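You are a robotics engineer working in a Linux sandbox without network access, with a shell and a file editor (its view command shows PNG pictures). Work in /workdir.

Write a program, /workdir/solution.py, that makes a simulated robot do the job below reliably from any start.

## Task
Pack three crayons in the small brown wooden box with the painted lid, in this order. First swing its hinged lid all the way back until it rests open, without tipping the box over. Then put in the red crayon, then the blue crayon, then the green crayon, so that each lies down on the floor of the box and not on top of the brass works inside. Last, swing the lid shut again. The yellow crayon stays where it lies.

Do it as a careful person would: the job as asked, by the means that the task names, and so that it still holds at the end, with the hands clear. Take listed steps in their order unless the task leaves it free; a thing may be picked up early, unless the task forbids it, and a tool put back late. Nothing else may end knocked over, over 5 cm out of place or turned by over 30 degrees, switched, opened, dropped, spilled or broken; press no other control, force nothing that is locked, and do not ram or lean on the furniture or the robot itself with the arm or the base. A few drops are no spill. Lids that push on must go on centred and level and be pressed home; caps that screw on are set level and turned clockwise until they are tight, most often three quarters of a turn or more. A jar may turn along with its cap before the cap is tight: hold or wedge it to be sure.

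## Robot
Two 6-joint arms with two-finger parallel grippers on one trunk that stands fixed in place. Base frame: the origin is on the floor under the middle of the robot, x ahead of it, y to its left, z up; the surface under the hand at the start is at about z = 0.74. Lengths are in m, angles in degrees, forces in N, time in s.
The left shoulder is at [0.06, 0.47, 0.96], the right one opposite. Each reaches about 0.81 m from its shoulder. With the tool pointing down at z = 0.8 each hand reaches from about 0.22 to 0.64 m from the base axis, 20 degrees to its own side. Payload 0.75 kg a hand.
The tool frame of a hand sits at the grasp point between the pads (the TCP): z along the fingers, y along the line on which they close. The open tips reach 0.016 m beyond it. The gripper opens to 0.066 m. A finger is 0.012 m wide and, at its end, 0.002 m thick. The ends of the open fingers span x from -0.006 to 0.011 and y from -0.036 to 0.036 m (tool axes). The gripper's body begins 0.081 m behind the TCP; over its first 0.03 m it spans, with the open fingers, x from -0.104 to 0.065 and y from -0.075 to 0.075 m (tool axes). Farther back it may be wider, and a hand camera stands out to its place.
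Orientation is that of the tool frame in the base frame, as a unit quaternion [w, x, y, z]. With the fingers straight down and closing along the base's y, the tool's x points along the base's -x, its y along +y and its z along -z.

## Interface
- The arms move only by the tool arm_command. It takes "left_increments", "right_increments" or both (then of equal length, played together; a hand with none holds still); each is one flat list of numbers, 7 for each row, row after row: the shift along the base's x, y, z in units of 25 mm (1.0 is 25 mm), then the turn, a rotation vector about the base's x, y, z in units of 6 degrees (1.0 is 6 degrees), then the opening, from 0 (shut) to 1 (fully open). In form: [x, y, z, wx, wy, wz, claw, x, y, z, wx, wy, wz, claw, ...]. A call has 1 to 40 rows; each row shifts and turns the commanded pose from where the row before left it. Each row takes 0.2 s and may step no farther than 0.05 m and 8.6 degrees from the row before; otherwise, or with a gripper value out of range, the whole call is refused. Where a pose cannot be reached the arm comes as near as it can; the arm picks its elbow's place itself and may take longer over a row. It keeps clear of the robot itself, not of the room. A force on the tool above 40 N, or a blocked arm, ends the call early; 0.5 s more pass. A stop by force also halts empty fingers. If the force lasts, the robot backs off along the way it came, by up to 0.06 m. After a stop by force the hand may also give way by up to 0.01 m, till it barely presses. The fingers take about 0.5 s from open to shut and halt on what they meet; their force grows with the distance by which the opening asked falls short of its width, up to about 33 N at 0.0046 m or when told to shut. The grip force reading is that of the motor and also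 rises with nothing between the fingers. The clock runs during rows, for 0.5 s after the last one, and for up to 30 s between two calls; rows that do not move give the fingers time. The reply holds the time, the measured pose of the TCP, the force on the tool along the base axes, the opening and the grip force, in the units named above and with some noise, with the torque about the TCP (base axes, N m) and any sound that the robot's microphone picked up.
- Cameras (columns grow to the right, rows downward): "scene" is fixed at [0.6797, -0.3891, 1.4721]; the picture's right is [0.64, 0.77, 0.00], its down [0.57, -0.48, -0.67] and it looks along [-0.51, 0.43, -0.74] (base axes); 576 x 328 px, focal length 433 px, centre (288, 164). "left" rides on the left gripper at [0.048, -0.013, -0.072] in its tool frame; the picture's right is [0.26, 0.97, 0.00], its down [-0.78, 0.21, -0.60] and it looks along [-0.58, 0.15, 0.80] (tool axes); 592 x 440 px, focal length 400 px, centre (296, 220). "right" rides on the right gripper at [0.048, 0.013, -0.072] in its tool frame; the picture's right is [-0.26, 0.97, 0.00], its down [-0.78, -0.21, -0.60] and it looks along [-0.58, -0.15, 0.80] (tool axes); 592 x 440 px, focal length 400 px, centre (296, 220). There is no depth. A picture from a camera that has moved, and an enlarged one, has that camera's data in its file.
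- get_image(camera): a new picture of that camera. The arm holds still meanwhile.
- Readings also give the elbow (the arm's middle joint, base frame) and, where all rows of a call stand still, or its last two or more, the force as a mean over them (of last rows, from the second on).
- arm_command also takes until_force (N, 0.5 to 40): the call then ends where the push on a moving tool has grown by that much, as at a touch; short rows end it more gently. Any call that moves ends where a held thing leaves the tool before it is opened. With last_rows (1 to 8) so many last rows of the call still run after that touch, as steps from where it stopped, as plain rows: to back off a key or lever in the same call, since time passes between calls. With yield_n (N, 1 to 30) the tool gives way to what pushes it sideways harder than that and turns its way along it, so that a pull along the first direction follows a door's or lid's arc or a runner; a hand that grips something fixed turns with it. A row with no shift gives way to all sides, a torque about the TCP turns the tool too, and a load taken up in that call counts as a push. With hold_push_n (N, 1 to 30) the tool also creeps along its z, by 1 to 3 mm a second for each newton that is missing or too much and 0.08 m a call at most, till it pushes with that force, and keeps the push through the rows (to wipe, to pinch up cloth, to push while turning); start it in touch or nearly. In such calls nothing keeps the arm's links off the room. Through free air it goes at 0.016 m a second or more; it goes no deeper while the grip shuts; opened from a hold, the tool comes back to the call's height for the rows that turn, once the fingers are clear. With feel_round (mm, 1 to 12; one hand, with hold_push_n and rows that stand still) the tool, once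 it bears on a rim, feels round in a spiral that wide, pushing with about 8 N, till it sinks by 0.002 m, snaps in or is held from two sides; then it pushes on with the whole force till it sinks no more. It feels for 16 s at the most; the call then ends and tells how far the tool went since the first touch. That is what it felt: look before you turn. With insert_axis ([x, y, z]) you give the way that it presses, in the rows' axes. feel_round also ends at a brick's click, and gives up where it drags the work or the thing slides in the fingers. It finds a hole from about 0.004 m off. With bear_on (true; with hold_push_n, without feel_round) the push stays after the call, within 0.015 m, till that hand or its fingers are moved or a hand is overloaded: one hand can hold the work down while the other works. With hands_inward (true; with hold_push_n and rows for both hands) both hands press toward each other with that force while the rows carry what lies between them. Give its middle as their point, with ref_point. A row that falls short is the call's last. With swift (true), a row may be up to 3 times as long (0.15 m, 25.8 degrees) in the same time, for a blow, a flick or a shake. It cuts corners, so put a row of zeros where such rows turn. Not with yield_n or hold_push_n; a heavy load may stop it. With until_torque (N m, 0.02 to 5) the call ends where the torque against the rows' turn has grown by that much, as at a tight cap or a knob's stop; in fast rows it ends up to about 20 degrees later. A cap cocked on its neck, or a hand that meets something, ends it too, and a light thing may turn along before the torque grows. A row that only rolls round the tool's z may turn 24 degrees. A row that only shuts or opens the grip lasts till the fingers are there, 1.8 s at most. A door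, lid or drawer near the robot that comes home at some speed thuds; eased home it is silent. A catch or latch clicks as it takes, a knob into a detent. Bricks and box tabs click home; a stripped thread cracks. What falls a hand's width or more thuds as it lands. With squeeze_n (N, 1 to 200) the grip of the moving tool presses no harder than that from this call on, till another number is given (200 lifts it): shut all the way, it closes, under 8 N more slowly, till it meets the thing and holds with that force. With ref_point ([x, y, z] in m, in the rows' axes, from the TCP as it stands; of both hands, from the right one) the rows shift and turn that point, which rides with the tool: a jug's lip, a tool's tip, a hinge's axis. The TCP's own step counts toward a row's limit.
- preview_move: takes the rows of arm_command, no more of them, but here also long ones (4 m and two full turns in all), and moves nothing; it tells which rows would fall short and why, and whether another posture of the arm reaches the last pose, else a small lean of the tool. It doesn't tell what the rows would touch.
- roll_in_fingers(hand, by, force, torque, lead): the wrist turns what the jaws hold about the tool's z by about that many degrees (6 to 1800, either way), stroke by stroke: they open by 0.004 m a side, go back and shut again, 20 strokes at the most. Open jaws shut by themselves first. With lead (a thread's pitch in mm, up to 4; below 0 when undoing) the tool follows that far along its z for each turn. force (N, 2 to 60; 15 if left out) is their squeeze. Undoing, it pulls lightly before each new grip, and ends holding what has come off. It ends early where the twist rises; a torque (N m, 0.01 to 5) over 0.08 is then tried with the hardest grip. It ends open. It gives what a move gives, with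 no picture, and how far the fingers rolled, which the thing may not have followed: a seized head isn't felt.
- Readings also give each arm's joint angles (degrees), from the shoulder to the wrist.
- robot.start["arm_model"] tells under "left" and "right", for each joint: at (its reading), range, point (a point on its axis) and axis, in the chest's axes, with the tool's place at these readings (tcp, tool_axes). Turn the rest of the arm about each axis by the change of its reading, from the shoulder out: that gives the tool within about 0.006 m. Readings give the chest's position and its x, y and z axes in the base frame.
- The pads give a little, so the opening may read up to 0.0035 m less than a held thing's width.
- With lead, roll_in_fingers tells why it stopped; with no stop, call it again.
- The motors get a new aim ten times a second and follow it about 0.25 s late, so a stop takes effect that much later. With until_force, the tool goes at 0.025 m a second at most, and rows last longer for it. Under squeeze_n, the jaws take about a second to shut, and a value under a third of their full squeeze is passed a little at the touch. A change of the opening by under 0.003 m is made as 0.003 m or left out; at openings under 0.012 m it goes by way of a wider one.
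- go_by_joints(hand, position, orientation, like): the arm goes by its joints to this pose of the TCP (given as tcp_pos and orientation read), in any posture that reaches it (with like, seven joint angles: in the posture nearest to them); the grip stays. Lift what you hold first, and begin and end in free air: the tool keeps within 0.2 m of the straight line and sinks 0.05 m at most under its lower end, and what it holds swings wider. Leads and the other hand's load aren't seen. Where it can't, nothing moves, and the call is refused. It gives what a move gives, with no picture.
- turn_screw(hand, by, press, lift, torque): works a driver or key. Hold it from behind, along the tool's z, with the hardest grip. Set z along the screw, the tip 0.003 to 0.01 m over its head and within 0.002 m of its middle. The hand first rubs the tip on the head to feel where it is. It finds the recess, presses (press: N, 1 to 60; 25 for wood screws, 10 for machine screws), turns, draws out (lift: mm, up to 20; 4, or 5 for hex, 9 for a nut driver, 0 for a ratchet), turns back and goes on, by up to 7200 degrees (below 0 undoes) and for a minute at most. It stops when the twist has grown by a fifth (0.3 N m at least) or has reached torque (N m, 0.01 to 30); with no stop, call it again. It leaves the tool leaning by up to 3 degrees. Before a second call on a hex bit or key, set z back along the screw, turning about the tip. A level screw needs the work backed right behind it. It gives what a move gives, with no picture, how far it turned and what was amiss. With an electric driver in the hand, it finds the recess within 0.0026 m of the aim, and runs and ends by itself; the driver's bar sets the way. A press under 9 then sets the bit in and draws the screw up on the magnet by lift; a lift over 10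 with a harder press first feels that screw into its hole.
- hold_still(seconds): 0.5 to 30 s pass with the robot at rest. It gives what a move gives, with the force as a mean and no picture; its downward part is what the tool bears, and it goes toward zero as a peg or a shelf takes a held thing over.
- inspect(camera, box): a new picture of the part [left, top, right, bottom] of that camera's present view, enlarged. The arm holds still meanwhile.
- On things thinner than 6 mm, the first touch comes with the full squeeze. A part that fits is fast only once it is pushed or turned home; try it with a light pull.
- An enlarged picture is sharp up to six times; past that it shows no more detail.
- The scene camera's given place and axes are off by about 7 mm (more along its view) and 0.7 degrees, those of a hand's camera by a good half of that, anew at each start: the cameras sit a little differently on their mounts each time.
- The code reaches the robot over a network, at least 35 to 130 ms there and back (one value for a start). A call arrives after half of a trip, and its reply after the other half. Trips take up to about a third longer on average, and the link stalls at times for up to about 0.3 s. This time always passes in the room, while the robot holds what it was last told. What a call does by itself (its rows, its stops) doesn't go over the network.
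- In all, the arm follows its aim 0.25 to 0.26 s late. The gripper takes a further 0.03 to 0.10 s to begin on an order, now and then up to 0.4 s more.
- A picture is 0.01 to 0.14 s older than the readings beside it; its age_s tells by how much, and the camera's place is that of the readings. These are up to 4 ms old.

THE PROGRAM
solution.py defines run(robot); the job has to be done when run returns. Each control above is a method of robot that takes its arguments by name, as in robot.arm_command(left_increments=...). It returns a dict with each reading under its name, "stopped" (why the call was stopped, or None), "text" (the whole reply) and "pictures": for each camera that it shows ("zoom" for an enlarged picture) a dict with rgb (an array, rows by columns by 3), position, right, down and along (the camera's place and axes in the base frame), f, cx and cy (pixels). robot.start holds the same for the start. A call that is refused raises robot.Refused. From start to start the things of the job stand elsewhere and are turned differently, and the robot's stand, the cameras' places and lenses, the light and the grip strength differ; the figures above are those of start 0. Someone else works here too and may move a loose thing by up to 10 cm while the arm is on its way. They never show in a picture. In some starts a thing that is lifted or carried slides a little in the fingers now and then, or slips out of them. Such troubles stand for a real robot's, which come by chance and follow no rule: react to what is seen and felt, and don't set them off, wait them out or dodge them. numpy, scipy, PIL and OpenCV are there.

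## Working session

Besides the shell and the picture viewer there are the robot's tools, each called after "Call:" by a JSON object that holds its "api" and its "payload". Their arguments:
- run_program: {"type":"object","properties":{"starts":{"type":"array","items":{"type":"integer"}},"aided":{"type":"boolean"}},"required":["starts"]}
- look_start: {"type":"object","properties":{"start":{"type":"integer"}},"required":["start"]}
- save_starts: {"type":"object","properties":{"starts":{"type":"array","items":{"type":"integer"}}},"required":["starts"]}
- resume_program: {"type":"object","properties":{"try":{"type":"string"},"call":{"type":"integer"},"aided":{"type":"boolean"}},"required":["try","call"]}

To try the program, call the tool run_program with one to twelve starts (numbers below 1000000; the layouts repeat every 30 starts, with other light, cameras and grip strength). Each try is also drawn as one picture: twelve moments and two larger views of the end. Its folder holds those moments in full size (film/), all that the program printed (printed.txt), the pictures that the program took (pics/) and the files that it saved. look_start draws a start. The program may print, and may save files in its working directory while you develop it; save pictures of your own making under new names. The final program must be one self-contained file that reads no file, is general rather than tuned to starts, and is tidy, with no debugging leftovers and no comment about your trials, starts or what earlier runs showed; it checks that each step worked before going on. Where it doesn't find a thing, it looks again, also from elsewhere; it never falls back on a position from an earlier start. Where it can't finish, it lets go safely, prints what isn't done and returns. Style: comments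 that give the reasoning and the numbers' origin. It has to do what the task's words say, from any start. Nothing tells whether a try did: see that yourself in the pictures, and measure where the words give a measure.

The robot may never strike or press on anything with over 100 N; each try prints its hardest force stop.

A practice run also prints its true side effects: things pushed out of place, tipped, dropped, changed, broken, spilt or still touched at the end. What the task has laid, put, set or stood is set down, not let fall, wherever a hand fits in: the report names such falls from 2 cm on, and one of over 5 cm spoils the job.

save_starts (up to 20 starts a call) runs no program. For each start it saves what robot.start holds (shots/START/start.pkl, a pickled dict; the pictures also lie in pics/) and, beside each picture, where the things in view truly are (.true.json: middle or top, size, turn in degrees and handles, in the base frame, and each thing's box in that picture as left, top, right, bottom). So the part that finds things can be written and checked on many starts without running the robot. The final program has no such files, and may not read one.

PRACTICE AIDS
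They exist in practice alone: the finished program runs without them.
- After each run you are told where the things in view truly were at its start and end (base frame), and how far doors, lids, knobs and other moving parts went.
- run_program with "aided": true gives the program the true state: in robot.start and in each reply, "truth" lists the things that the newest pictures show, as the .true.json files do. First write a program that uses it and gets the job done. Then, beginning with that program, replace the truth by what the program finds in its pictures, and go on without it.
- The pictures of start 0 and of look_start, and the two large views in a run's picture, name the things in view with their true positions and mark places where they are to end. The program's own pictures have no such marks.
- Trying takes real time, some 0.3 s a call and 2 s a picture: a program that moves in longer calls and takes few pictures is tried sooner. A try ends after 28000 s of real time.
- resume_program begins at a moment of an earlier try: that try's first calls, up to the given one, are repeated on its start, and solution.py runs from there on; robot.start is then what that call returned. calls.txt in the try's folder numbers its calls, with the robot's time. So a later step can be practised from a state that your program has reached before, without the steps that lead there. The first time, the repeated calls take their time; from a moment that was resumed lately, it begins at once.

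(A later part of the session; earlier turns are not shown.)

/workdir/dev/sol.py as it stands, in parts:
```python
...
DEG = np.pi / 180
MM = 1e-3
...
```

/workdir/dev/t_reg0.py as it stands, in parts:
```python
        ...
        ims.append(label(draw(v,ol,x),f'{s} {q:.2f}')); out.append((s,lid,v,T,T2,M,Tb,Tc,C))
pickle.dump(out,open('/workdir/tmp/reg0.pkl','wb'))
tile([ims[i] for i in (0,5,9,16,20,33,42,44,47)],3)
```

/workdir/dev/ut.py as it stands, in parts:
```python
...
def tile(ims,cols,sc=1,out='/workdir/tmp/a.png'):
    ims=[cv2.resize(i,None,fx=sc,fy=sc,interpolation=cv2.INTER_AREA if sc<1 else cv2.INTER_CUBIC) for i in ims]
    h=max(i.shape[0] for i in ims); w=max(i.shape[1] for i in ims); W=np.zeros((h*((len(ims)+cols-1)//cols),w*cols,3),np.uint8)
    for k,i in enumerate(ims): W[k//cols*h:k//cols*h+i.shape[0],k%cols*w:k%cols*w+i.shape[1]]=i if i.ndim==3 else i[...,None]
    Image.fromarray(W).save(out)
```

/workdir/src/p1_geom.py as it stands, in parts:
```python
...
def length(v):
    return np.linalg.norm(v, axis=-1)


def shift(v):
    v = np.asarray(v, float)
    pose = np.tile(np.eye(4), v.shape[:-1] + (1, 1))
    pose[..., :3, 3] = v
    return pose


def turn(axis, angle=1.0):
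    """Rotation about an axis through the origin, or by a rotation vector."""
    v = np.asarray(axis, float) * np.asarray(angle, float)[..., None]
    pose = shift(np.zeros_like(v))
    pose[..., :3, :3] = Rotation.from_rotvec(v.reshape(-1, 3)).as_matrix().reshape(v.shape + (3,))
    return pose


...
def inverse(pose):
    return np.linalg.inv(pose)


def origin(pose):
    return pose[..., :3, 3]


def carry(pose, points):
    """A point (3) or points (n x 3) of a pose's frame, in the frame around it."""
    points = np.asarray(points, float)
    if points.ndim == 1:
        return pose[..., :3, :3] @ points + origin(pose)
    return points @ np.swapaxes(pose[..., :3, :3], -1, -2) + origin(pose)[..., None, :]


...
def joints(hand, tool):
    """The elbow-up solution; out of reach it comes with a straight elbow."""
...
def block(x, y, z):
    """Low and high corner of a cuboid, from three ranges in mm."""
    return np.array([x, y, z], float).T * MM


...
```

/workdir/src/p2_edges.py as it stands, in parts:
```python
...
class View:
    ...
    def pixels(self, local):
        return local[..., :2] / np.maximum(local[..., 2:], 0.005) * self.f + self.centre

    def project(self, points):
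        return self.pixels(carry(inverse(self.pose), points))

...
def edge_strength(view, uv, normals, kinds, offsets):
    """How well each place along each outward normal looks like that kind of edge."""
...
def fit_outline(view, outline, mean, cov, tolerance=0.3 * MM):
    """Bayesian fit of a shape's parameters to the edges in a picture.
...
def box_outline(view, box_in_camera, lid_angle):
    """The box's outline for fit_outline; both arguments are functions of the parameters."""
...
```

View /workdir/tmp/a.png

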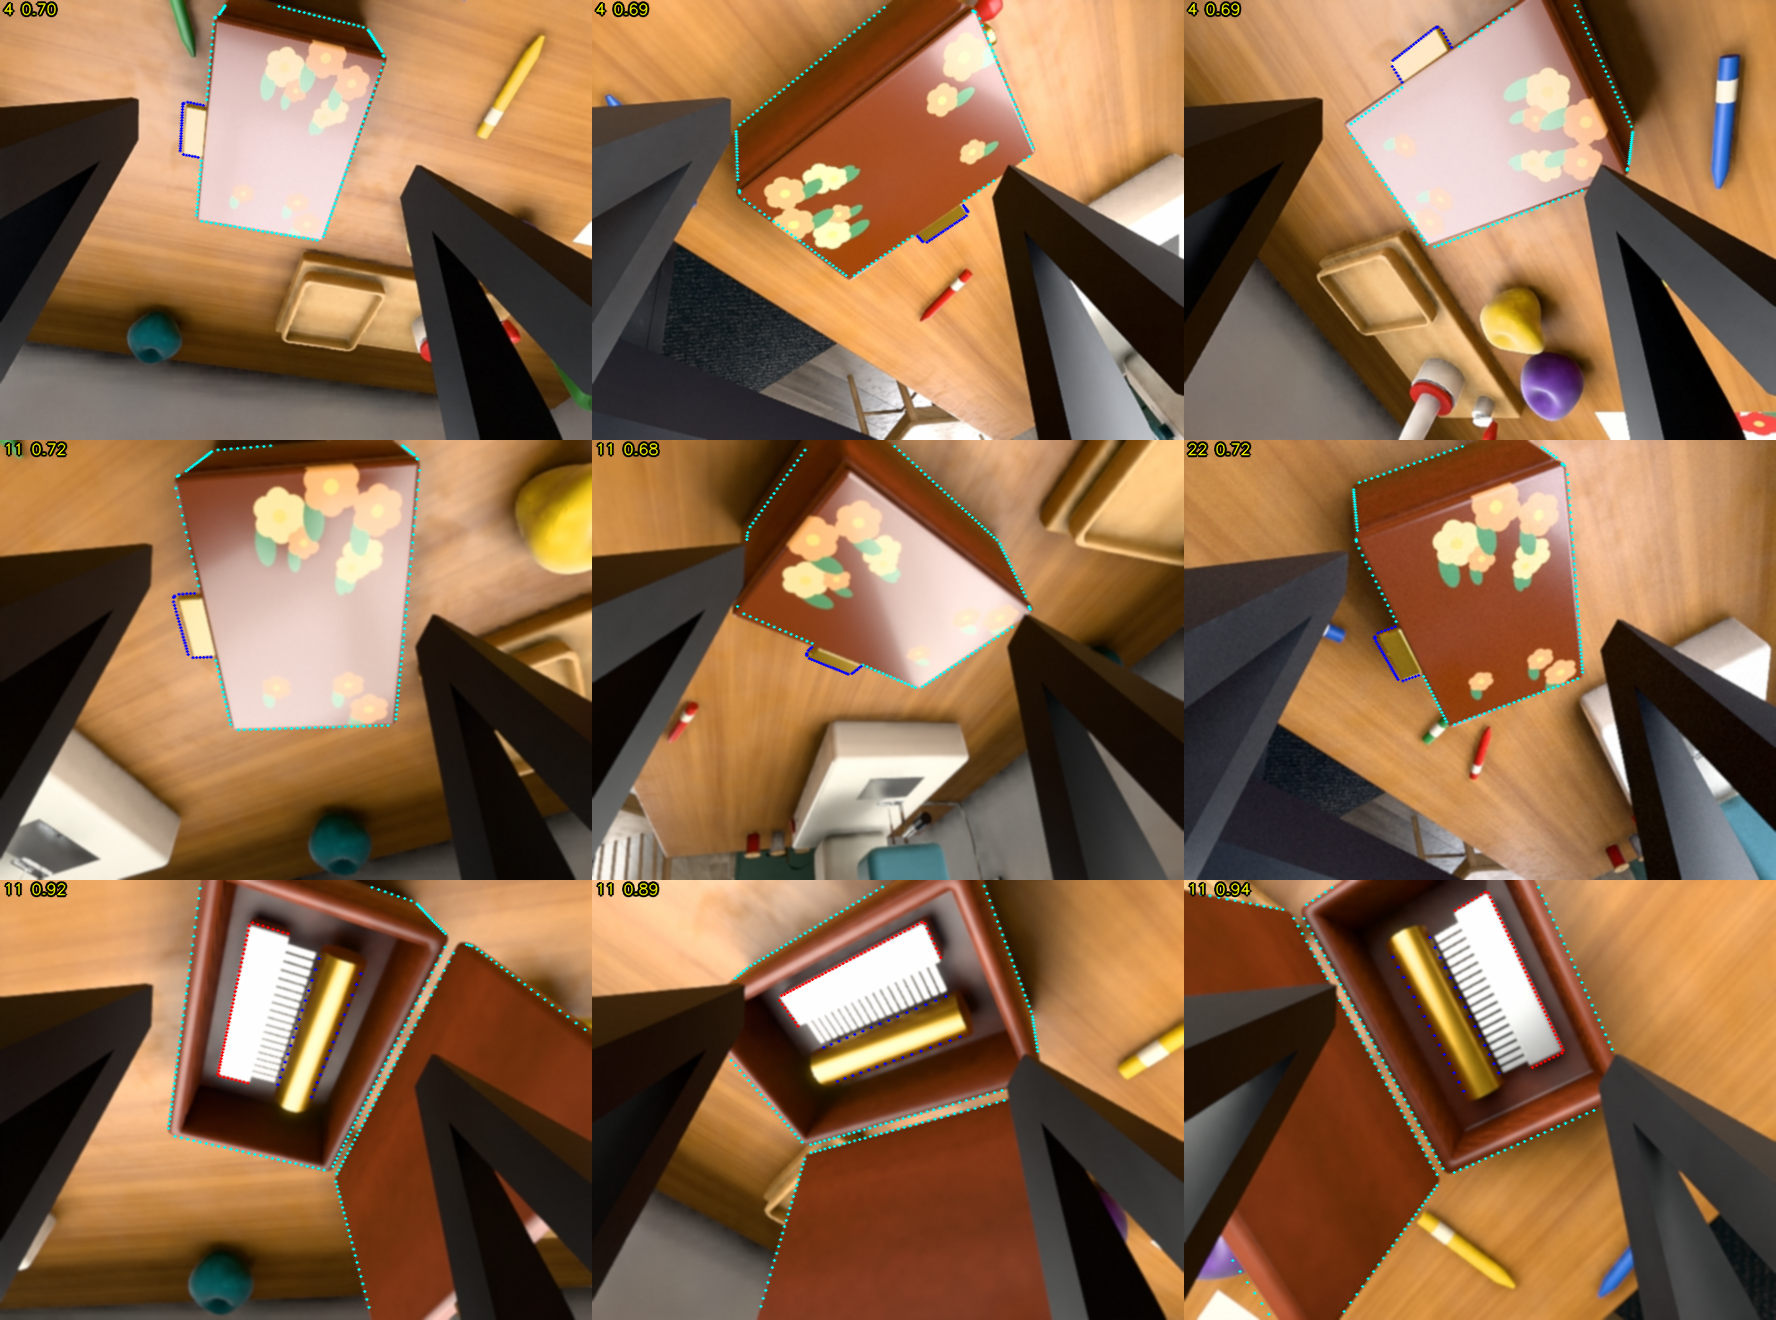

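View /workdir/start0/pics/000_scene.png

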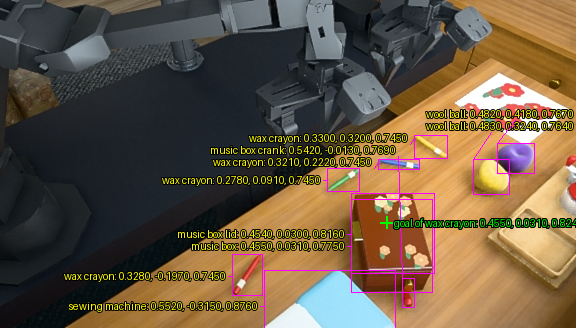

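```bash
cd /workdir && python - <<'E'
import json
T=json.load(open('shots/0/pics/000_scene.true.json'))
for t in T['things']:
    if 'music' in t['name'] or 'crayon' in t['name']: print(t)
E
cat > dev/t_shape.py <<'E'
from ut import *
R=pickle.load(open('/workdir/tmp/reg0.pkl','rb'))
names='bx by bz0 bz1 br lx ly0 ly1 lz0 lz1 lr tx ty0 tz0 tz1 tr hy hz cx cy0 cz ay az ar'.split()
m0=np.array([80,55,0,70,3, 80,-56,54,71,81,3, 20,-71,73,79,1.5, 56,71, 50,-34,34, 18,38,12.])
sd=np.array([.01,.5,2,.5,2, 1,2,2,1,1,2, 1,2,2,2,.7, 2,2, 1,1,2, 1,2,1])
def setm(m):
    d=dict(zip(names,m)); globals().update(d)
    sol.BODY=block((-bx,bx),(-by,by),(bz0,bz1)); sol.LID=block((-lx,lx),(ly0,ly1),(lz0,lz1)); sol.TAB=block((-tx,tx),(ty0,-54),(tz0,tz1))
    sol.ROUNDING=dict(body=br*MM,lid=lr*MM,tab=tr*MM); sol.HINGE=np.array([0,hy,hz])*MM; sol.COMB=block((-cx,cx),(cy0,-12),(cz-3,cz))
    sol.BARREL_AXIS=np.array([0,ay,az])*MM; sol.BARREL_RADIUS=ar*MM
m=m0+1e-3*np.random.default_rng(0).random(len(m0)); X=[None]*len(R)
P0=np.diag([.006]*3+[.04]*3)**2
for it in range(7):
    H=np.diag(1/sd**2); g=(m0-m)/sd**2; Q=[]
    for i,(s,lid,v,T,T2,M,Tb,Tc,C) in enumerate(R):
        setm(m)
        f=lambda x: inverse(shift(x[:3]+origin(T))@turn(x[3:6])@shift(-origin(T))@T@M)@Tb
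        ol=box_outline(v,f,lambda x:lid*DEG)
        x,C,q,n=fit_outline(v,ol,np.zeros(6),P0); X[i]=x; Q.append(q)
        place,nn,k,w=ol(x); uv=v.pixels(place(x))
        J=[((v.pixels(place(x+1e-6*e))-uv)*nn).sum(1)/1e-6 for e in np.eye(6)]; ok=True
        for e in np.eye(len(m)):
            setm(m+1e-5*e); u2=v.pixels(ol(x)[0](x))
            if u2.shape!=uv.shape: ok=False;break
            J.append(((u2-uv)*nn).sum(1)/1e-5)
        if not ok: continue
        J=np.array(J).T; off=np.arange(-5,5.1,.2); S,sh=edge_strength(v,uv,nn,k,off); r=off[S.argmax(1)]; w=w*(S.max(1)>.5)*(abs(r)<4.9)/.5**2
        d=np.zeros(6)
        for _ in range(4):
            ww=w/(1+((r-J[:,:6]@d)/(2.5 if it<3 else 1))**2); d=np.linalg.solve(J[:,:6].T@(J[:,:6]*ww[:,None])+np.linalg.inv(P0),J[:,:6].T@(ww*r))
        A=J.T@(J*ww[:,None]); b=J.T@(ww*r); A[:6,:6]+=np.linalg.inv(P0); b[:6]-=np.linalg.inv(P0)@x
        K=A[6:,:6]@np.linalg.inv(A[:6,:6]); H+=A[6:,6:]-K@A[:6,6:]; g+=b[6:]-K@b[:6]
    m=m+np.linalg.solve(H,g)
    print(np.mean(Q[:42]).round(2),np.mean(Q[42:]).round(2),' '.join(f'{a}={b:.1f}' for a,b in zip(names,m)))
print(np.sqrt(np.diag(np.linalg.inv(H))).round(1))
for i,(s,lid,v,T,T2,M,Tb,Tc,C) in enumerate(R):
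    x=X[i]; T2=shift(x[:3]+origin(T))@turn(x[3:6])@shift(-origin(T))@T; qq=joints('left',T)
    print(s,f'{Q[i]:.2f}',(x*[1e3,1e3,1e3,57.3,57.3,57.3]).round(1),'q',(qq/DEG).round(),'dq',((joints('left',T2)-qq)/DEG).round(1),'lag',((joints('left',Tc)-qq)/DEG).round(1))
E
cd dev && time python t_shape.py
```

```text
{'name': 'music box lid', 'centre': [0.454, 0.03, 0.816], 'handles': [[0.416, -0.02, 0.816]], 'moves': 'turns', 'axis': [-0.8, 0.6, 0.0], 'pivot': [0.489, 0.076, 0.811], 'now': -0.0, 'shut_open': [0.0, 100.0], 'box': [351, 193, 434, 273]}
{'name': 'wax crayon', 'centre': [0.328, -0.197, 0.745], 'size': [0.01, 0.09, 0.011], 'yaw': 22.0, 'tilt': 0, 'foot_top_z': [0.74, 0.751], 'box': [232, 254, 262, 295]}
{'name': 'music box', 'centre': [0.455, 0.031, 0.775], 'size': [0.16, 0.11, 0.07], 'yaw': -37.0, 'tilt': 0, 'foot_top_z': [0.74, 0.81], 'box': [351, 199, 432, 292]}
{'name': 'wax crayon', 'centre': [0.321, 0.222, 0.745], 'size': [0.01, 0.09, 0.011], 'yaw': 128.0, 'tilt': 0, 'foot_top_z': [0.74, 0.751], 'box': [378, 159, 419, 169]}
{'name': 'wax crayon', 'centre': [0.278, 0.091, 0.745], 'size': [0.01, 0.09, 0.011], 'yaw': -180.0, 'tilt': 0, 'foot_top_z': [0.74, 0.751], 'box': [327, 168, 359, 191]}
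{'name': 'music box crank', 'centre': [0.542, -0.013, 0.769], 'handles': [[0.55, -0.019, 0.757]], 'moves': 'turns', 'axis': [-0.8, 0.6, 0.0], 'pivot': [0.53, -0.004, 0.785], 'now': -0.0, 'shut_open': [0.0, 360.0], 'box': [402, 278, 414, 307]}
{'name': 'wax crayon', 'centre': [0.33, 0.32, 0.745], 'size': [0.01, 0.09, 0.011], 'yaw': 90.0, 'tilt': 0, 'foot_top_z': [0.74, 0.751], 'box': [414, 135, 447, 158]}
0.76 0.87 bx=80.0 by=55.3 bz0=-3.7 bz1=71.3 br=4.3 lx=80.6 ly0=-55.5 ly1=55.4 lz0=68.7 lz1=79.6 lr=5.0 tx=19.6 ty0=-68.6 tz0=73.8 tz1=77.6 tr=2.2 hy=57.5 hz=70.6 cx=49.4 cy0=-34.6 cz=35.3 ay=17.3 az=37.6 ar=11.5
0.84 0.86 bx=80.0 by=54.9 bz0=-4.8 bz1=70.8 br=3.0 lx=80.5 ly0=-55.2 ly1=54.8 lz0=69.6 lz1=81.1 lr=4.9 tx=19.5 ty0=-68.0 tz0=75.8 tz1=79.5 tr=3.5 hy=55.8 hz=70.0 cx=49.3 cy0=-34.3 cz=34.1 ay=16.3 az=39.1 ar=10.8
0.84 0.89 bx=80.0 by=55.0 bz0=-5.4 bz1=70.6 br=4.9 lx=80.3 ly0=-55.1 ly1=54.8 lz0=69.5 lz1=81.8 lr=5.7 tx=19.4 ty0=-67.8 tz0=76.1 tz1=79.7 tr=3.3 hy=54.7 hz=69.4 cx=49.1 cy0=-34.4 cz=33.9 ay=15.2 az=39.8 ar=10.3
0.87 0.86 bx=80.0 by=54.8 bz0=-4.3 bz1=70.5 br=4.0 lx=80.3 ly0=-54.8 ly1=54.7 lz0=70.8 lz1=81.3 lr=4.8 tx=19.3 ty0=-67.5 tz0=76.2 tz1=79.7 tr=2.9 hy=54.6 hz=68.7 cx=49.3 cy0=-33.8 cz=32.5 ay=16.1 az=38.3 ar=10.4
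0.86 0.87 bx=80.0 by=54.8 bz0=-4.8 bz1=70.6 br=4.4 lx=80.3 ly0=-54.9 ly1=54.6 lz0=70.5 lz1=81.8 lr=5.1 tx=19.2 ty0=-67.6 tz0=76.5 tz1=79.9 tr=2.8 hy=54.4 hz=69.2 cx=49.2 cy0=-34.1 cz=32.9 ay=15.4 az=39.6 ar=10.3
0.86 0.87 bx=80.0 by=54.8 bz0=-5.2 bz1=70.6 br=3.6 lx=80.3 ly0=-54.8 ly1=54.7 lz0=70.3 lz1=81.3 lr=4.3 tx=19.2 ty0=-67.6 tz0=76.3 tz1=79.5 tr=2.8 hy=54.6 hz=69.3 cx=49.2 cy0=-34.1 cz=33.1 ay=15.4 az=39.7 ar=10.3
0.85 0.87 bx=80.0 by=54.8 bz0=-5.2 bz1=70.5 br=4.9 lx=80.2 ly0=-54.8 ly1=54.8 lz0=70.7 lz1=81.6 lr=4.6 tx=19.2 ty0=-67.6 tz0=76.4 tz1=79.5 tr=2.9 hy=54.5 hz=69.3 cx=49.1 cy0=-34.1 cz=33.3 ay=15.2 az=40.0 ar=10.2
[0.  0.1 0.6 0.4 0.4 0.1 0.1 0.1 0.8 0.6 0.5 0.1 0.1 0.6 0.5 0.3 0.4 0.6 0.1 0.2 0.6 0.2 0.8 0.1]
4 0.88 [ 2.9  0.5 -1.4 -0.2 -1.2  1.3] q [-54.  30.  55.   0.  95. -54.] dq [-0.1 -0.5  1.   0.9 -1.4 -1.3] lag [ 0.   1.2 -1.8 -0.   0.3  0.1]
4 1.00 [ 1.5 -0.8 -1.6  0.2 -1.3  1. ] q [-51.  33.  60.   0.  86. -51.] dq [-0.4 -0.1  0.6  1.2 -1.1 -1.5] lag [ 0.2  1.2 -1.3 -0.2  0.8  0.4]
4 0.96 [ 8.3 -6.7  0.9  2.5  1.   0.7] q [-47.  28.  72.  -0.  82.  -2.] dq [-0.2  4.2 -7.2  0.9  5.4 -1. ] lag [-0.2 -1.6 -0.2  0.5 -0.4 -0.1]
4 0.90 [-4.9 -3.8 -3.3  1.6 -3.4  1. ] q [-48.  20.  72.  -1.  90.  -3.] dq [-2.4 -0.8  1.9  3.6 -2.1 -3.6] lag [-0.5 -1.6 -0.5  0.5  0.5 -0.3]
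4 0.89 [ 1.4 -0.8 -0.4  1.5 -1.1  0.8] q [-40.  26.  68.  -1.  86.  50.] dq [-0.7  0.4 -0.6  1.8  0.3 -1.7] lag [-0.3  0.1 -0.   0.9 -1.2 -0.2]
4 0.93 [-0.7  0.3 -0.5  1.1 -1.3  0.3] q [-35.  16.  92.  -5.  56. 102.] dq [-0.8 -0.4  0.6  2.3 -0.8 -1.8] lag [-0.2 -2.2  1.6  0.7 -2.9 -0.4]
4 0.91 [2.  1.8 0.5 0.5 0.1 0. ] q [-38.   8. 106.  -4.  49.  55.] dq [ 0.2  0.2 -0.5  0.3  0.6  0.1] lag [-0.7 -1.7  1.   1.6 -2.1 -2.1]
4 0.86 [ 0.5 -2.   1.   0.9 -1.  -0.2] q [-48.  -2. 113.   1.  50.  -3.] dq [-0.9  0.2 -0.5  2.   0.2 -1.5] lag [-0.5 -0.6 -0.2  1.  -0.4 -1.3]
4 0.86 [ 2.4 -3.4 -0.3  0.6 -0.7 -0.2] q [-54.   9. 101.   4.  50. -55.] dq [-0.4  0.8 -1.   1.2  0.4 -0.6] lag [-0.3  1.1 -1.2  0.3  0.3 -0.8]
4 0.86 [-2.1 -3.1 -3.1  0.4 -2.5  0.5] q [ -54.   18.   85.    5.   58. -101.] dq [-1.5 -0.2  1.3  3.6 -1.9 -3.2] lag [ 0.2  1.  -1.5 -1.   0.3  0.6]
4 0.93 [-0.8 -6.2  0.   0.7 -1.1 -0.4] q [ -56.    8.  109.   14.   31. -111.] dq [-1.1  0.8 -1.   2.7  0.5 -2.1] lag [ 0.  -1.1 -0.2 -1.3 -0.6  1.1]
4 0.98 [-0.5 -2.3 -0.9 -0.2 -0.9  0.3] q [ -51.    9.   99.    7.   37. -145.] dq [-0.6  0.   0.4  1.8 -1.1 -1.9] lag [ 0.6  0.8 -0.8 -1.7 -0.8  1.4]
4 1.00 [ 1.7 -0.8 -1.9  0.3 -1.4  0.9] q [-51.  33.  62.  -0.  86. -51.] dq [-0.4 -0.1  0.5  1.3 -1.1 -1.4] lag [-0.2  1.5 -2.6  0.2  1.2  0.1]
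4 0.78 [ 0.7  1.1 -2.6 -0.1 -1.3  1.6] q [-47.  56.  18.  -3. 119. -19.] dq [-0.1 -4.2  8.6  0.7 -5.4 -1.3] lag [ 0.8  4.5 -6.6  2.5  9.1 17.4]
11 0.71 [-8.5  2.4 -1.6 -3.2 -1.7  0.3] q [-48.  32.  52.  -0.  96. -48.] dq [-0.2 -5.3  9.2 -0.8 -7.5 -0.5] lag [ 0.3  1.3 -1.8  0.1  0.6  0.4]
11 0.88 [ 5.2 -3.5 -1.2 -1.7  2.3  0.7] q [-45.  36.  55.  -0.  89. -45.] dq [ 1.2  2.1 -3.4 -2.8  1.7  0.4] lag [-0.1  1.1 -1.   0.1  0.3  0. ]
11 0.92 [-1.6 -2.9 -0.  -1.7  0.1  1. ] q [-41.  32.  66.  -1.  84.   5.] dq [ 0.2 -0.6  1.1 -1.4 -1.5 -0.5] lag [-0.1 -1.8 -0.2  0.7 -0.1 -0.2]
11 0.80 [-8.4 -9.6 -1.8 -0.1 -2.2  0.5] q [-41.  23.  66.  -1.  93.   4.] dq [-2.1 -1.3  2.4  1.3 -2.8 -2.7] lag [-0.5 -2.4  1.   0.8 -0.9 -0.6]
11 0.80 [-3.4 -2.1 -0.1 -1.7 -0.7  0.7] q [-34.  32.  60.  -1.  91.  56.] dq [-0.  -1.7  2.9 -1.  -2.8 -0.7] lag [-0.2 -0.6  1.2  0.8 -2.4 -0.3]
11 0.89 [ 2.2 -2.1  4.  -0.7  0.7  0.9] q [-30.  20.  86.  -4.  59. 107.] dq [ 0.2  0.5 -1.5 -0.8  1.3 -0.6] lag [-0.1 -2.2  1.8  0.1 -3.1 -0.4]
11 0.95 [ 1.7 -1.4  2.4 -1.3 -0.4  0.6] q [-32.  11. 101.  -5.  50.  60.] dq [ 0.3 -0.3  0.2 -1.1 -0.9  0.3] lag [-0.8 -1.7  0.8  1.6 -1.9 -1.8]
11 0.88 [ 1.5 -3.   3.2 -1.2  1.   0.6] q [-41.   1. 110.  -1.  50.   5.] dq [ 0.5  0.3 -1.  -1.9  0.6  0.6] lag [-0.9 -1.   0.2  1.7 -0.3 -2. ]
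11 0.86 [-1.  -0.9  1.6 -2.   0.3  0.9] q [-48.  11.  99.   3.  50. -49.] dq [ 0.4 -0.7  1.  -1.7 -1.6  0.1] lag [-0.2  1.2 -1.4  0.5  0.7 -0.5]
11 0.96 [ 0.9 -0.9  4.  -2.   1.3  0.4] q [-49.  20.  82.   5.  59. -96.] dq [ 0.9 -0.3 -0.3 -2.7 -0.2  1.1] lag [ 0.5  0.7 -0.9 -1.3  0.1  0.9]
11 0.82 [-1.2  0.6  1.8 -2.3  0.3  0.6] q [ -51.   10.  108.   15.   31. -107.] dq [ 0.5 -0.9  1.3 -1.9 -2.1  0.4] lag [ 0.5 -1.  -0.4 -2.  -0.4  2.3]
11 0.78 [-0.5 -0.6  1.8 -1.9  0.2  0.9] q [ -46.   12.   96.    8.   39. -141.] dq [ 0.2 -0.6  0.9 -1.1 -1.5 -0.6] lag [ 0.8  0.5 -0.2 -2.3 -1.5  1.7]
11 0.94 [ 4.  -3.2 -1.  -1.8  2.   0.8] q [-45.  36.  56.  -0.  88. -45.] dq [ 1.1  1.5 -2.4 -2.7  1.1  0.3] lag [-0.3  0.9 -1.1  0.3  0.7  0. ]
11 0.82 [ 1.3 -4.4  2.5 -2.  -0.1  0.7] q [-42.  57.  15.  -3. 117. -20.] dq [ 0.3 -0.5  0.4 -1.6 -1.4 -0.8] lag [ 1.3  4.1 -4.2  3.1 11.  24.9]
22 0.73 [14.5 -0.3 -5.4  3.1  2.8  2.1] q [-54.  24.  66.   0.  91. -54.] dq [ 1.6  5.7 -8.1 -0.5  6.6 -0.6] lag [-0.1  0.7 -1.  -0.1 -0.   0.1]
22 0.66 [-2.4  5.7 -6.6  1.4  3.3  3.3] q [-51.  27.  70.   0.  83. -51.] dq [ 0.9  1.3 -0.8 -1.8  2.7 -2.2] lag [ 0.2  0.9 -0.4 -0.1  0.1  0.2]
22 0.81 [ 1.4  5.6 -3.7  2.9  5.9  3.3] q [-47.  23.  80.  -1.  79.  -2.] dq [ 1.7  3.8 -5.1 -2.3  7.3 -1.3] lag [-0.1 -1.7  0.   0.6 -0.2 -0.1]
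22 0.86 [-4.6 -2.1 -2.5  2.9 -2.7  4.4] q [-48.  14.  80.  -1.  88.  -3.] dq [-2.4  0.1  0.4  3.7  0.1 -7.1] lag [-0.3 -1.6 -0.3  0.6 -0.2 -0.3]
22 0.77 [ 3.6  0.2 -1.1  2.6  0.6  4. ] q [-40.  21.  77.  -1.  83.  50.] dq [-0.3  2.1 -3.   1.5  3.  -4.5] lag [-0.4 -0.1  0.2  1.  -1.4 -0.3]
22 0.82 [ 2.7  2.9 -4.2  0.8  1.7  3.6] q [-34.  11.  99.  -5.  54. 103.] dq [ 0.2  1.2 -1.2  0.9  1.6 -3.9] lag [-0.1 -2.1  1.6  0.2 -2.7 -0.1]
22 0.77 [ 4.2 -1.3  0.3  2.4  0.9  2.1] q [-38.   3. 112.  -5.  47.  55.] dq [-0.8  1.7 -2.8  2.9  3.1 -4.4] lag [-0.8 -1.4  0.8  1.7 -1.7 -1.8]
22 0.93 [ 2.6 -4.  -3.1  2.5  0.4  3.4] q [-48.  -6. 118.   0.  49.  -3.] dq [-1.6  2.3 -2.4  3.6  2.4 -6.6] lag [-0.8 -0.6  0.1  1.5 -0.1 -1.9]
22 0.84 [ 1.1  0.1 -2.6  1.4  0.1  3.4] q [-55.   5. 107.   5.  48. -57.] dq [-0.8  1.  -1.   2.6  1.6 -5.3] lag [-0.1  0.9 -1.  -0.2  0.3  0.2]
22 0.71 [-3.5  2.8 -2.1  1.7  3.8  3.3] q [ -55.   13.   91.    5.   56. -102.] dq [ 0.4  1.4 -2.5 -1.6  4.8 -2.3] lag [ 0.2  0.6 -0.7 -1.  -0.3  0.8]
22 0.82 [-2.1 -1.9 -2.6  1.1 -0.7  3.1] q [ -58.    3.  114.   16.   31. -115.] dq [-2.   0.9 -0.7  6.1  2.  -8.8] lag [ 0.6 -1.2  0.5 -2.2 -1.4  2.4]
22 0.84 [ 2.2 -3.4 -3.5  1.2  1.4  3. ] q [ -52.    5.  105.    8.   36. -147.] dq [-0.8  1.8 -2.4  2.2  3.  -4.9] lag [ 0.8  0.4 -0.2 -2.4 -1.3  2.4]
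22 0.62 [ -1.1   5.8 -10.8   1.1   3.9   3.3] q [-51.  27.  71.   0.  82. -52.] dq [ 1.3  1.7 -0.6 -2.3  2.2 -1.7] lag [-0.   1.  -1.5 -0.1  0.5  0.4]
22 0.65 [ 2.   4.  -2.5  2.5 -0.3  3.7] q [-46.  57.  17.  -2. 123.  -4.] dq [ 0.2  3.1 -5.3  0.9  3.7 -3.5] lag [ 0.1  2.9 -5.3  1.1  5.9  2.6]
11 0.92 [-3.9 -2.  -1.2 -1.6 -1.   0.6] q [-42.  31.  71.  -0.  78. -18.] dq [-0.2 -1.6  2.9 -0.6 -3.1 -0.6] lag [-0.6  2.  -3.   0.4  0.8  0.2]
11 0.86 [-0.4 -0.4  2.5 -1.7  0.1  0.9] q [-43.  14. 107.   1.  40. -19.] dq [ 0.4 -0.7  0.7 -1.7 -1.1  0.4] lag [-0.4  0.  -1.9  0.6  0.5 -0.4]
11 0.80 [ 1.6 -4.8  6.8 -0.7  1.9  0.8] q [-46.  26.  81.   2.  63. -67.] dq [ 0.4  1.1 -3.2 -1.9  3.   0.3] lag [ 0.2  1.9 -3.1 -1.2  1.2  1.2]
11 0.87 [ 0.  -3.5  0.7 -1.1  0.2  0.8] q [ -44.   42.   54.    2.   81. -110.] dq [ 0.1  0.  -0.2 -0.9 -0.5 -0.6] lag [ 0.4  1.8 -3.2 -1.3  0.5  0.7]
11 0.83 [ 2.3  7.1  3.2 -5.1  1.5  0.9] q [ -46.   21.   95.    5.   42. -115.] dq [ 2.7 -1.9  3.  -7.6 -3.7  5.5] lag [ 0.1 -0.6 -1.3 -1.5 -0.6  1.7]
11 0.91 [-1.8 -3.1  1.3 -0.5 -0.7  0.8] q [ -42.   22.   87.    3.   47. -153.] dq [-0.6 -0.4  0.6  0.9 -1.  -1.9] lag [ 0.3  0.9 -0.9 -1.5 -1.6  1.2]
11 0.92 [-0.  -4.5 -0.1 -0.2  0.   0.7] q [ -41.   40.   58.    1.   74. -152.] dq [-0.3  0.7 -1.2  0.   0.4 -1. ] lag [ 0.4  1.  -1.5 -1.1 -0.9  1.1]
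real	1m20.499s
user	1m31.330s
sys	0m0.689s
```

```bash
cd /workdir/dev && cat > t_z.py <<'E'
from ut import *
R=pickle.load(open('/workdir/tmp/reg0.pkl','rb'))
ims=[]
for i in (5,16,33):
    s,lid,v,T,T2,M,Tb,Tc,C=R[i]; v.pose=T2@M
    P=[[0,-.063,.076]]+sorted([[x,y,.035] for x in(-.08,.08) for y in(-.055,.055)],key=lambda p:length(carry(Tb,p)-origin(v.pose)))[:3]
    for p in P:
        u=v.project(carry(Tb,p)); u=np.clip(u,50,v.size-50).astype(int)
        ims.append(np.clip(v.rgb[u[1]-50:u[1]+50,u[0]-50:u[0]+50],0,255).astype(np.uint8))
tile(ims,4,4)
E
python t_z.py; ls ../runs/006_start11/pics | head -80
```

```text
000_left.json
000_left.png
000_right.json
000_right.png
000_scene.json
000_scene.png
007_left.json
007_left.png
013_left.json
013_left.png
014_zoom.json
014_zoom.png
017_left.json
017_left.png
018_zoom.json
018_zoom.png
020_zoom.json
020_zoom.png
023_zoom.json
023_zoom.png
025_zoom.json
025_zoom.png
028_zoom.json
028_zoom.png
029_left.json
029_left.png
032_left.json
032_left.png
035_left.json
035_left.png
037_zoom.json
037_zoom.png
```

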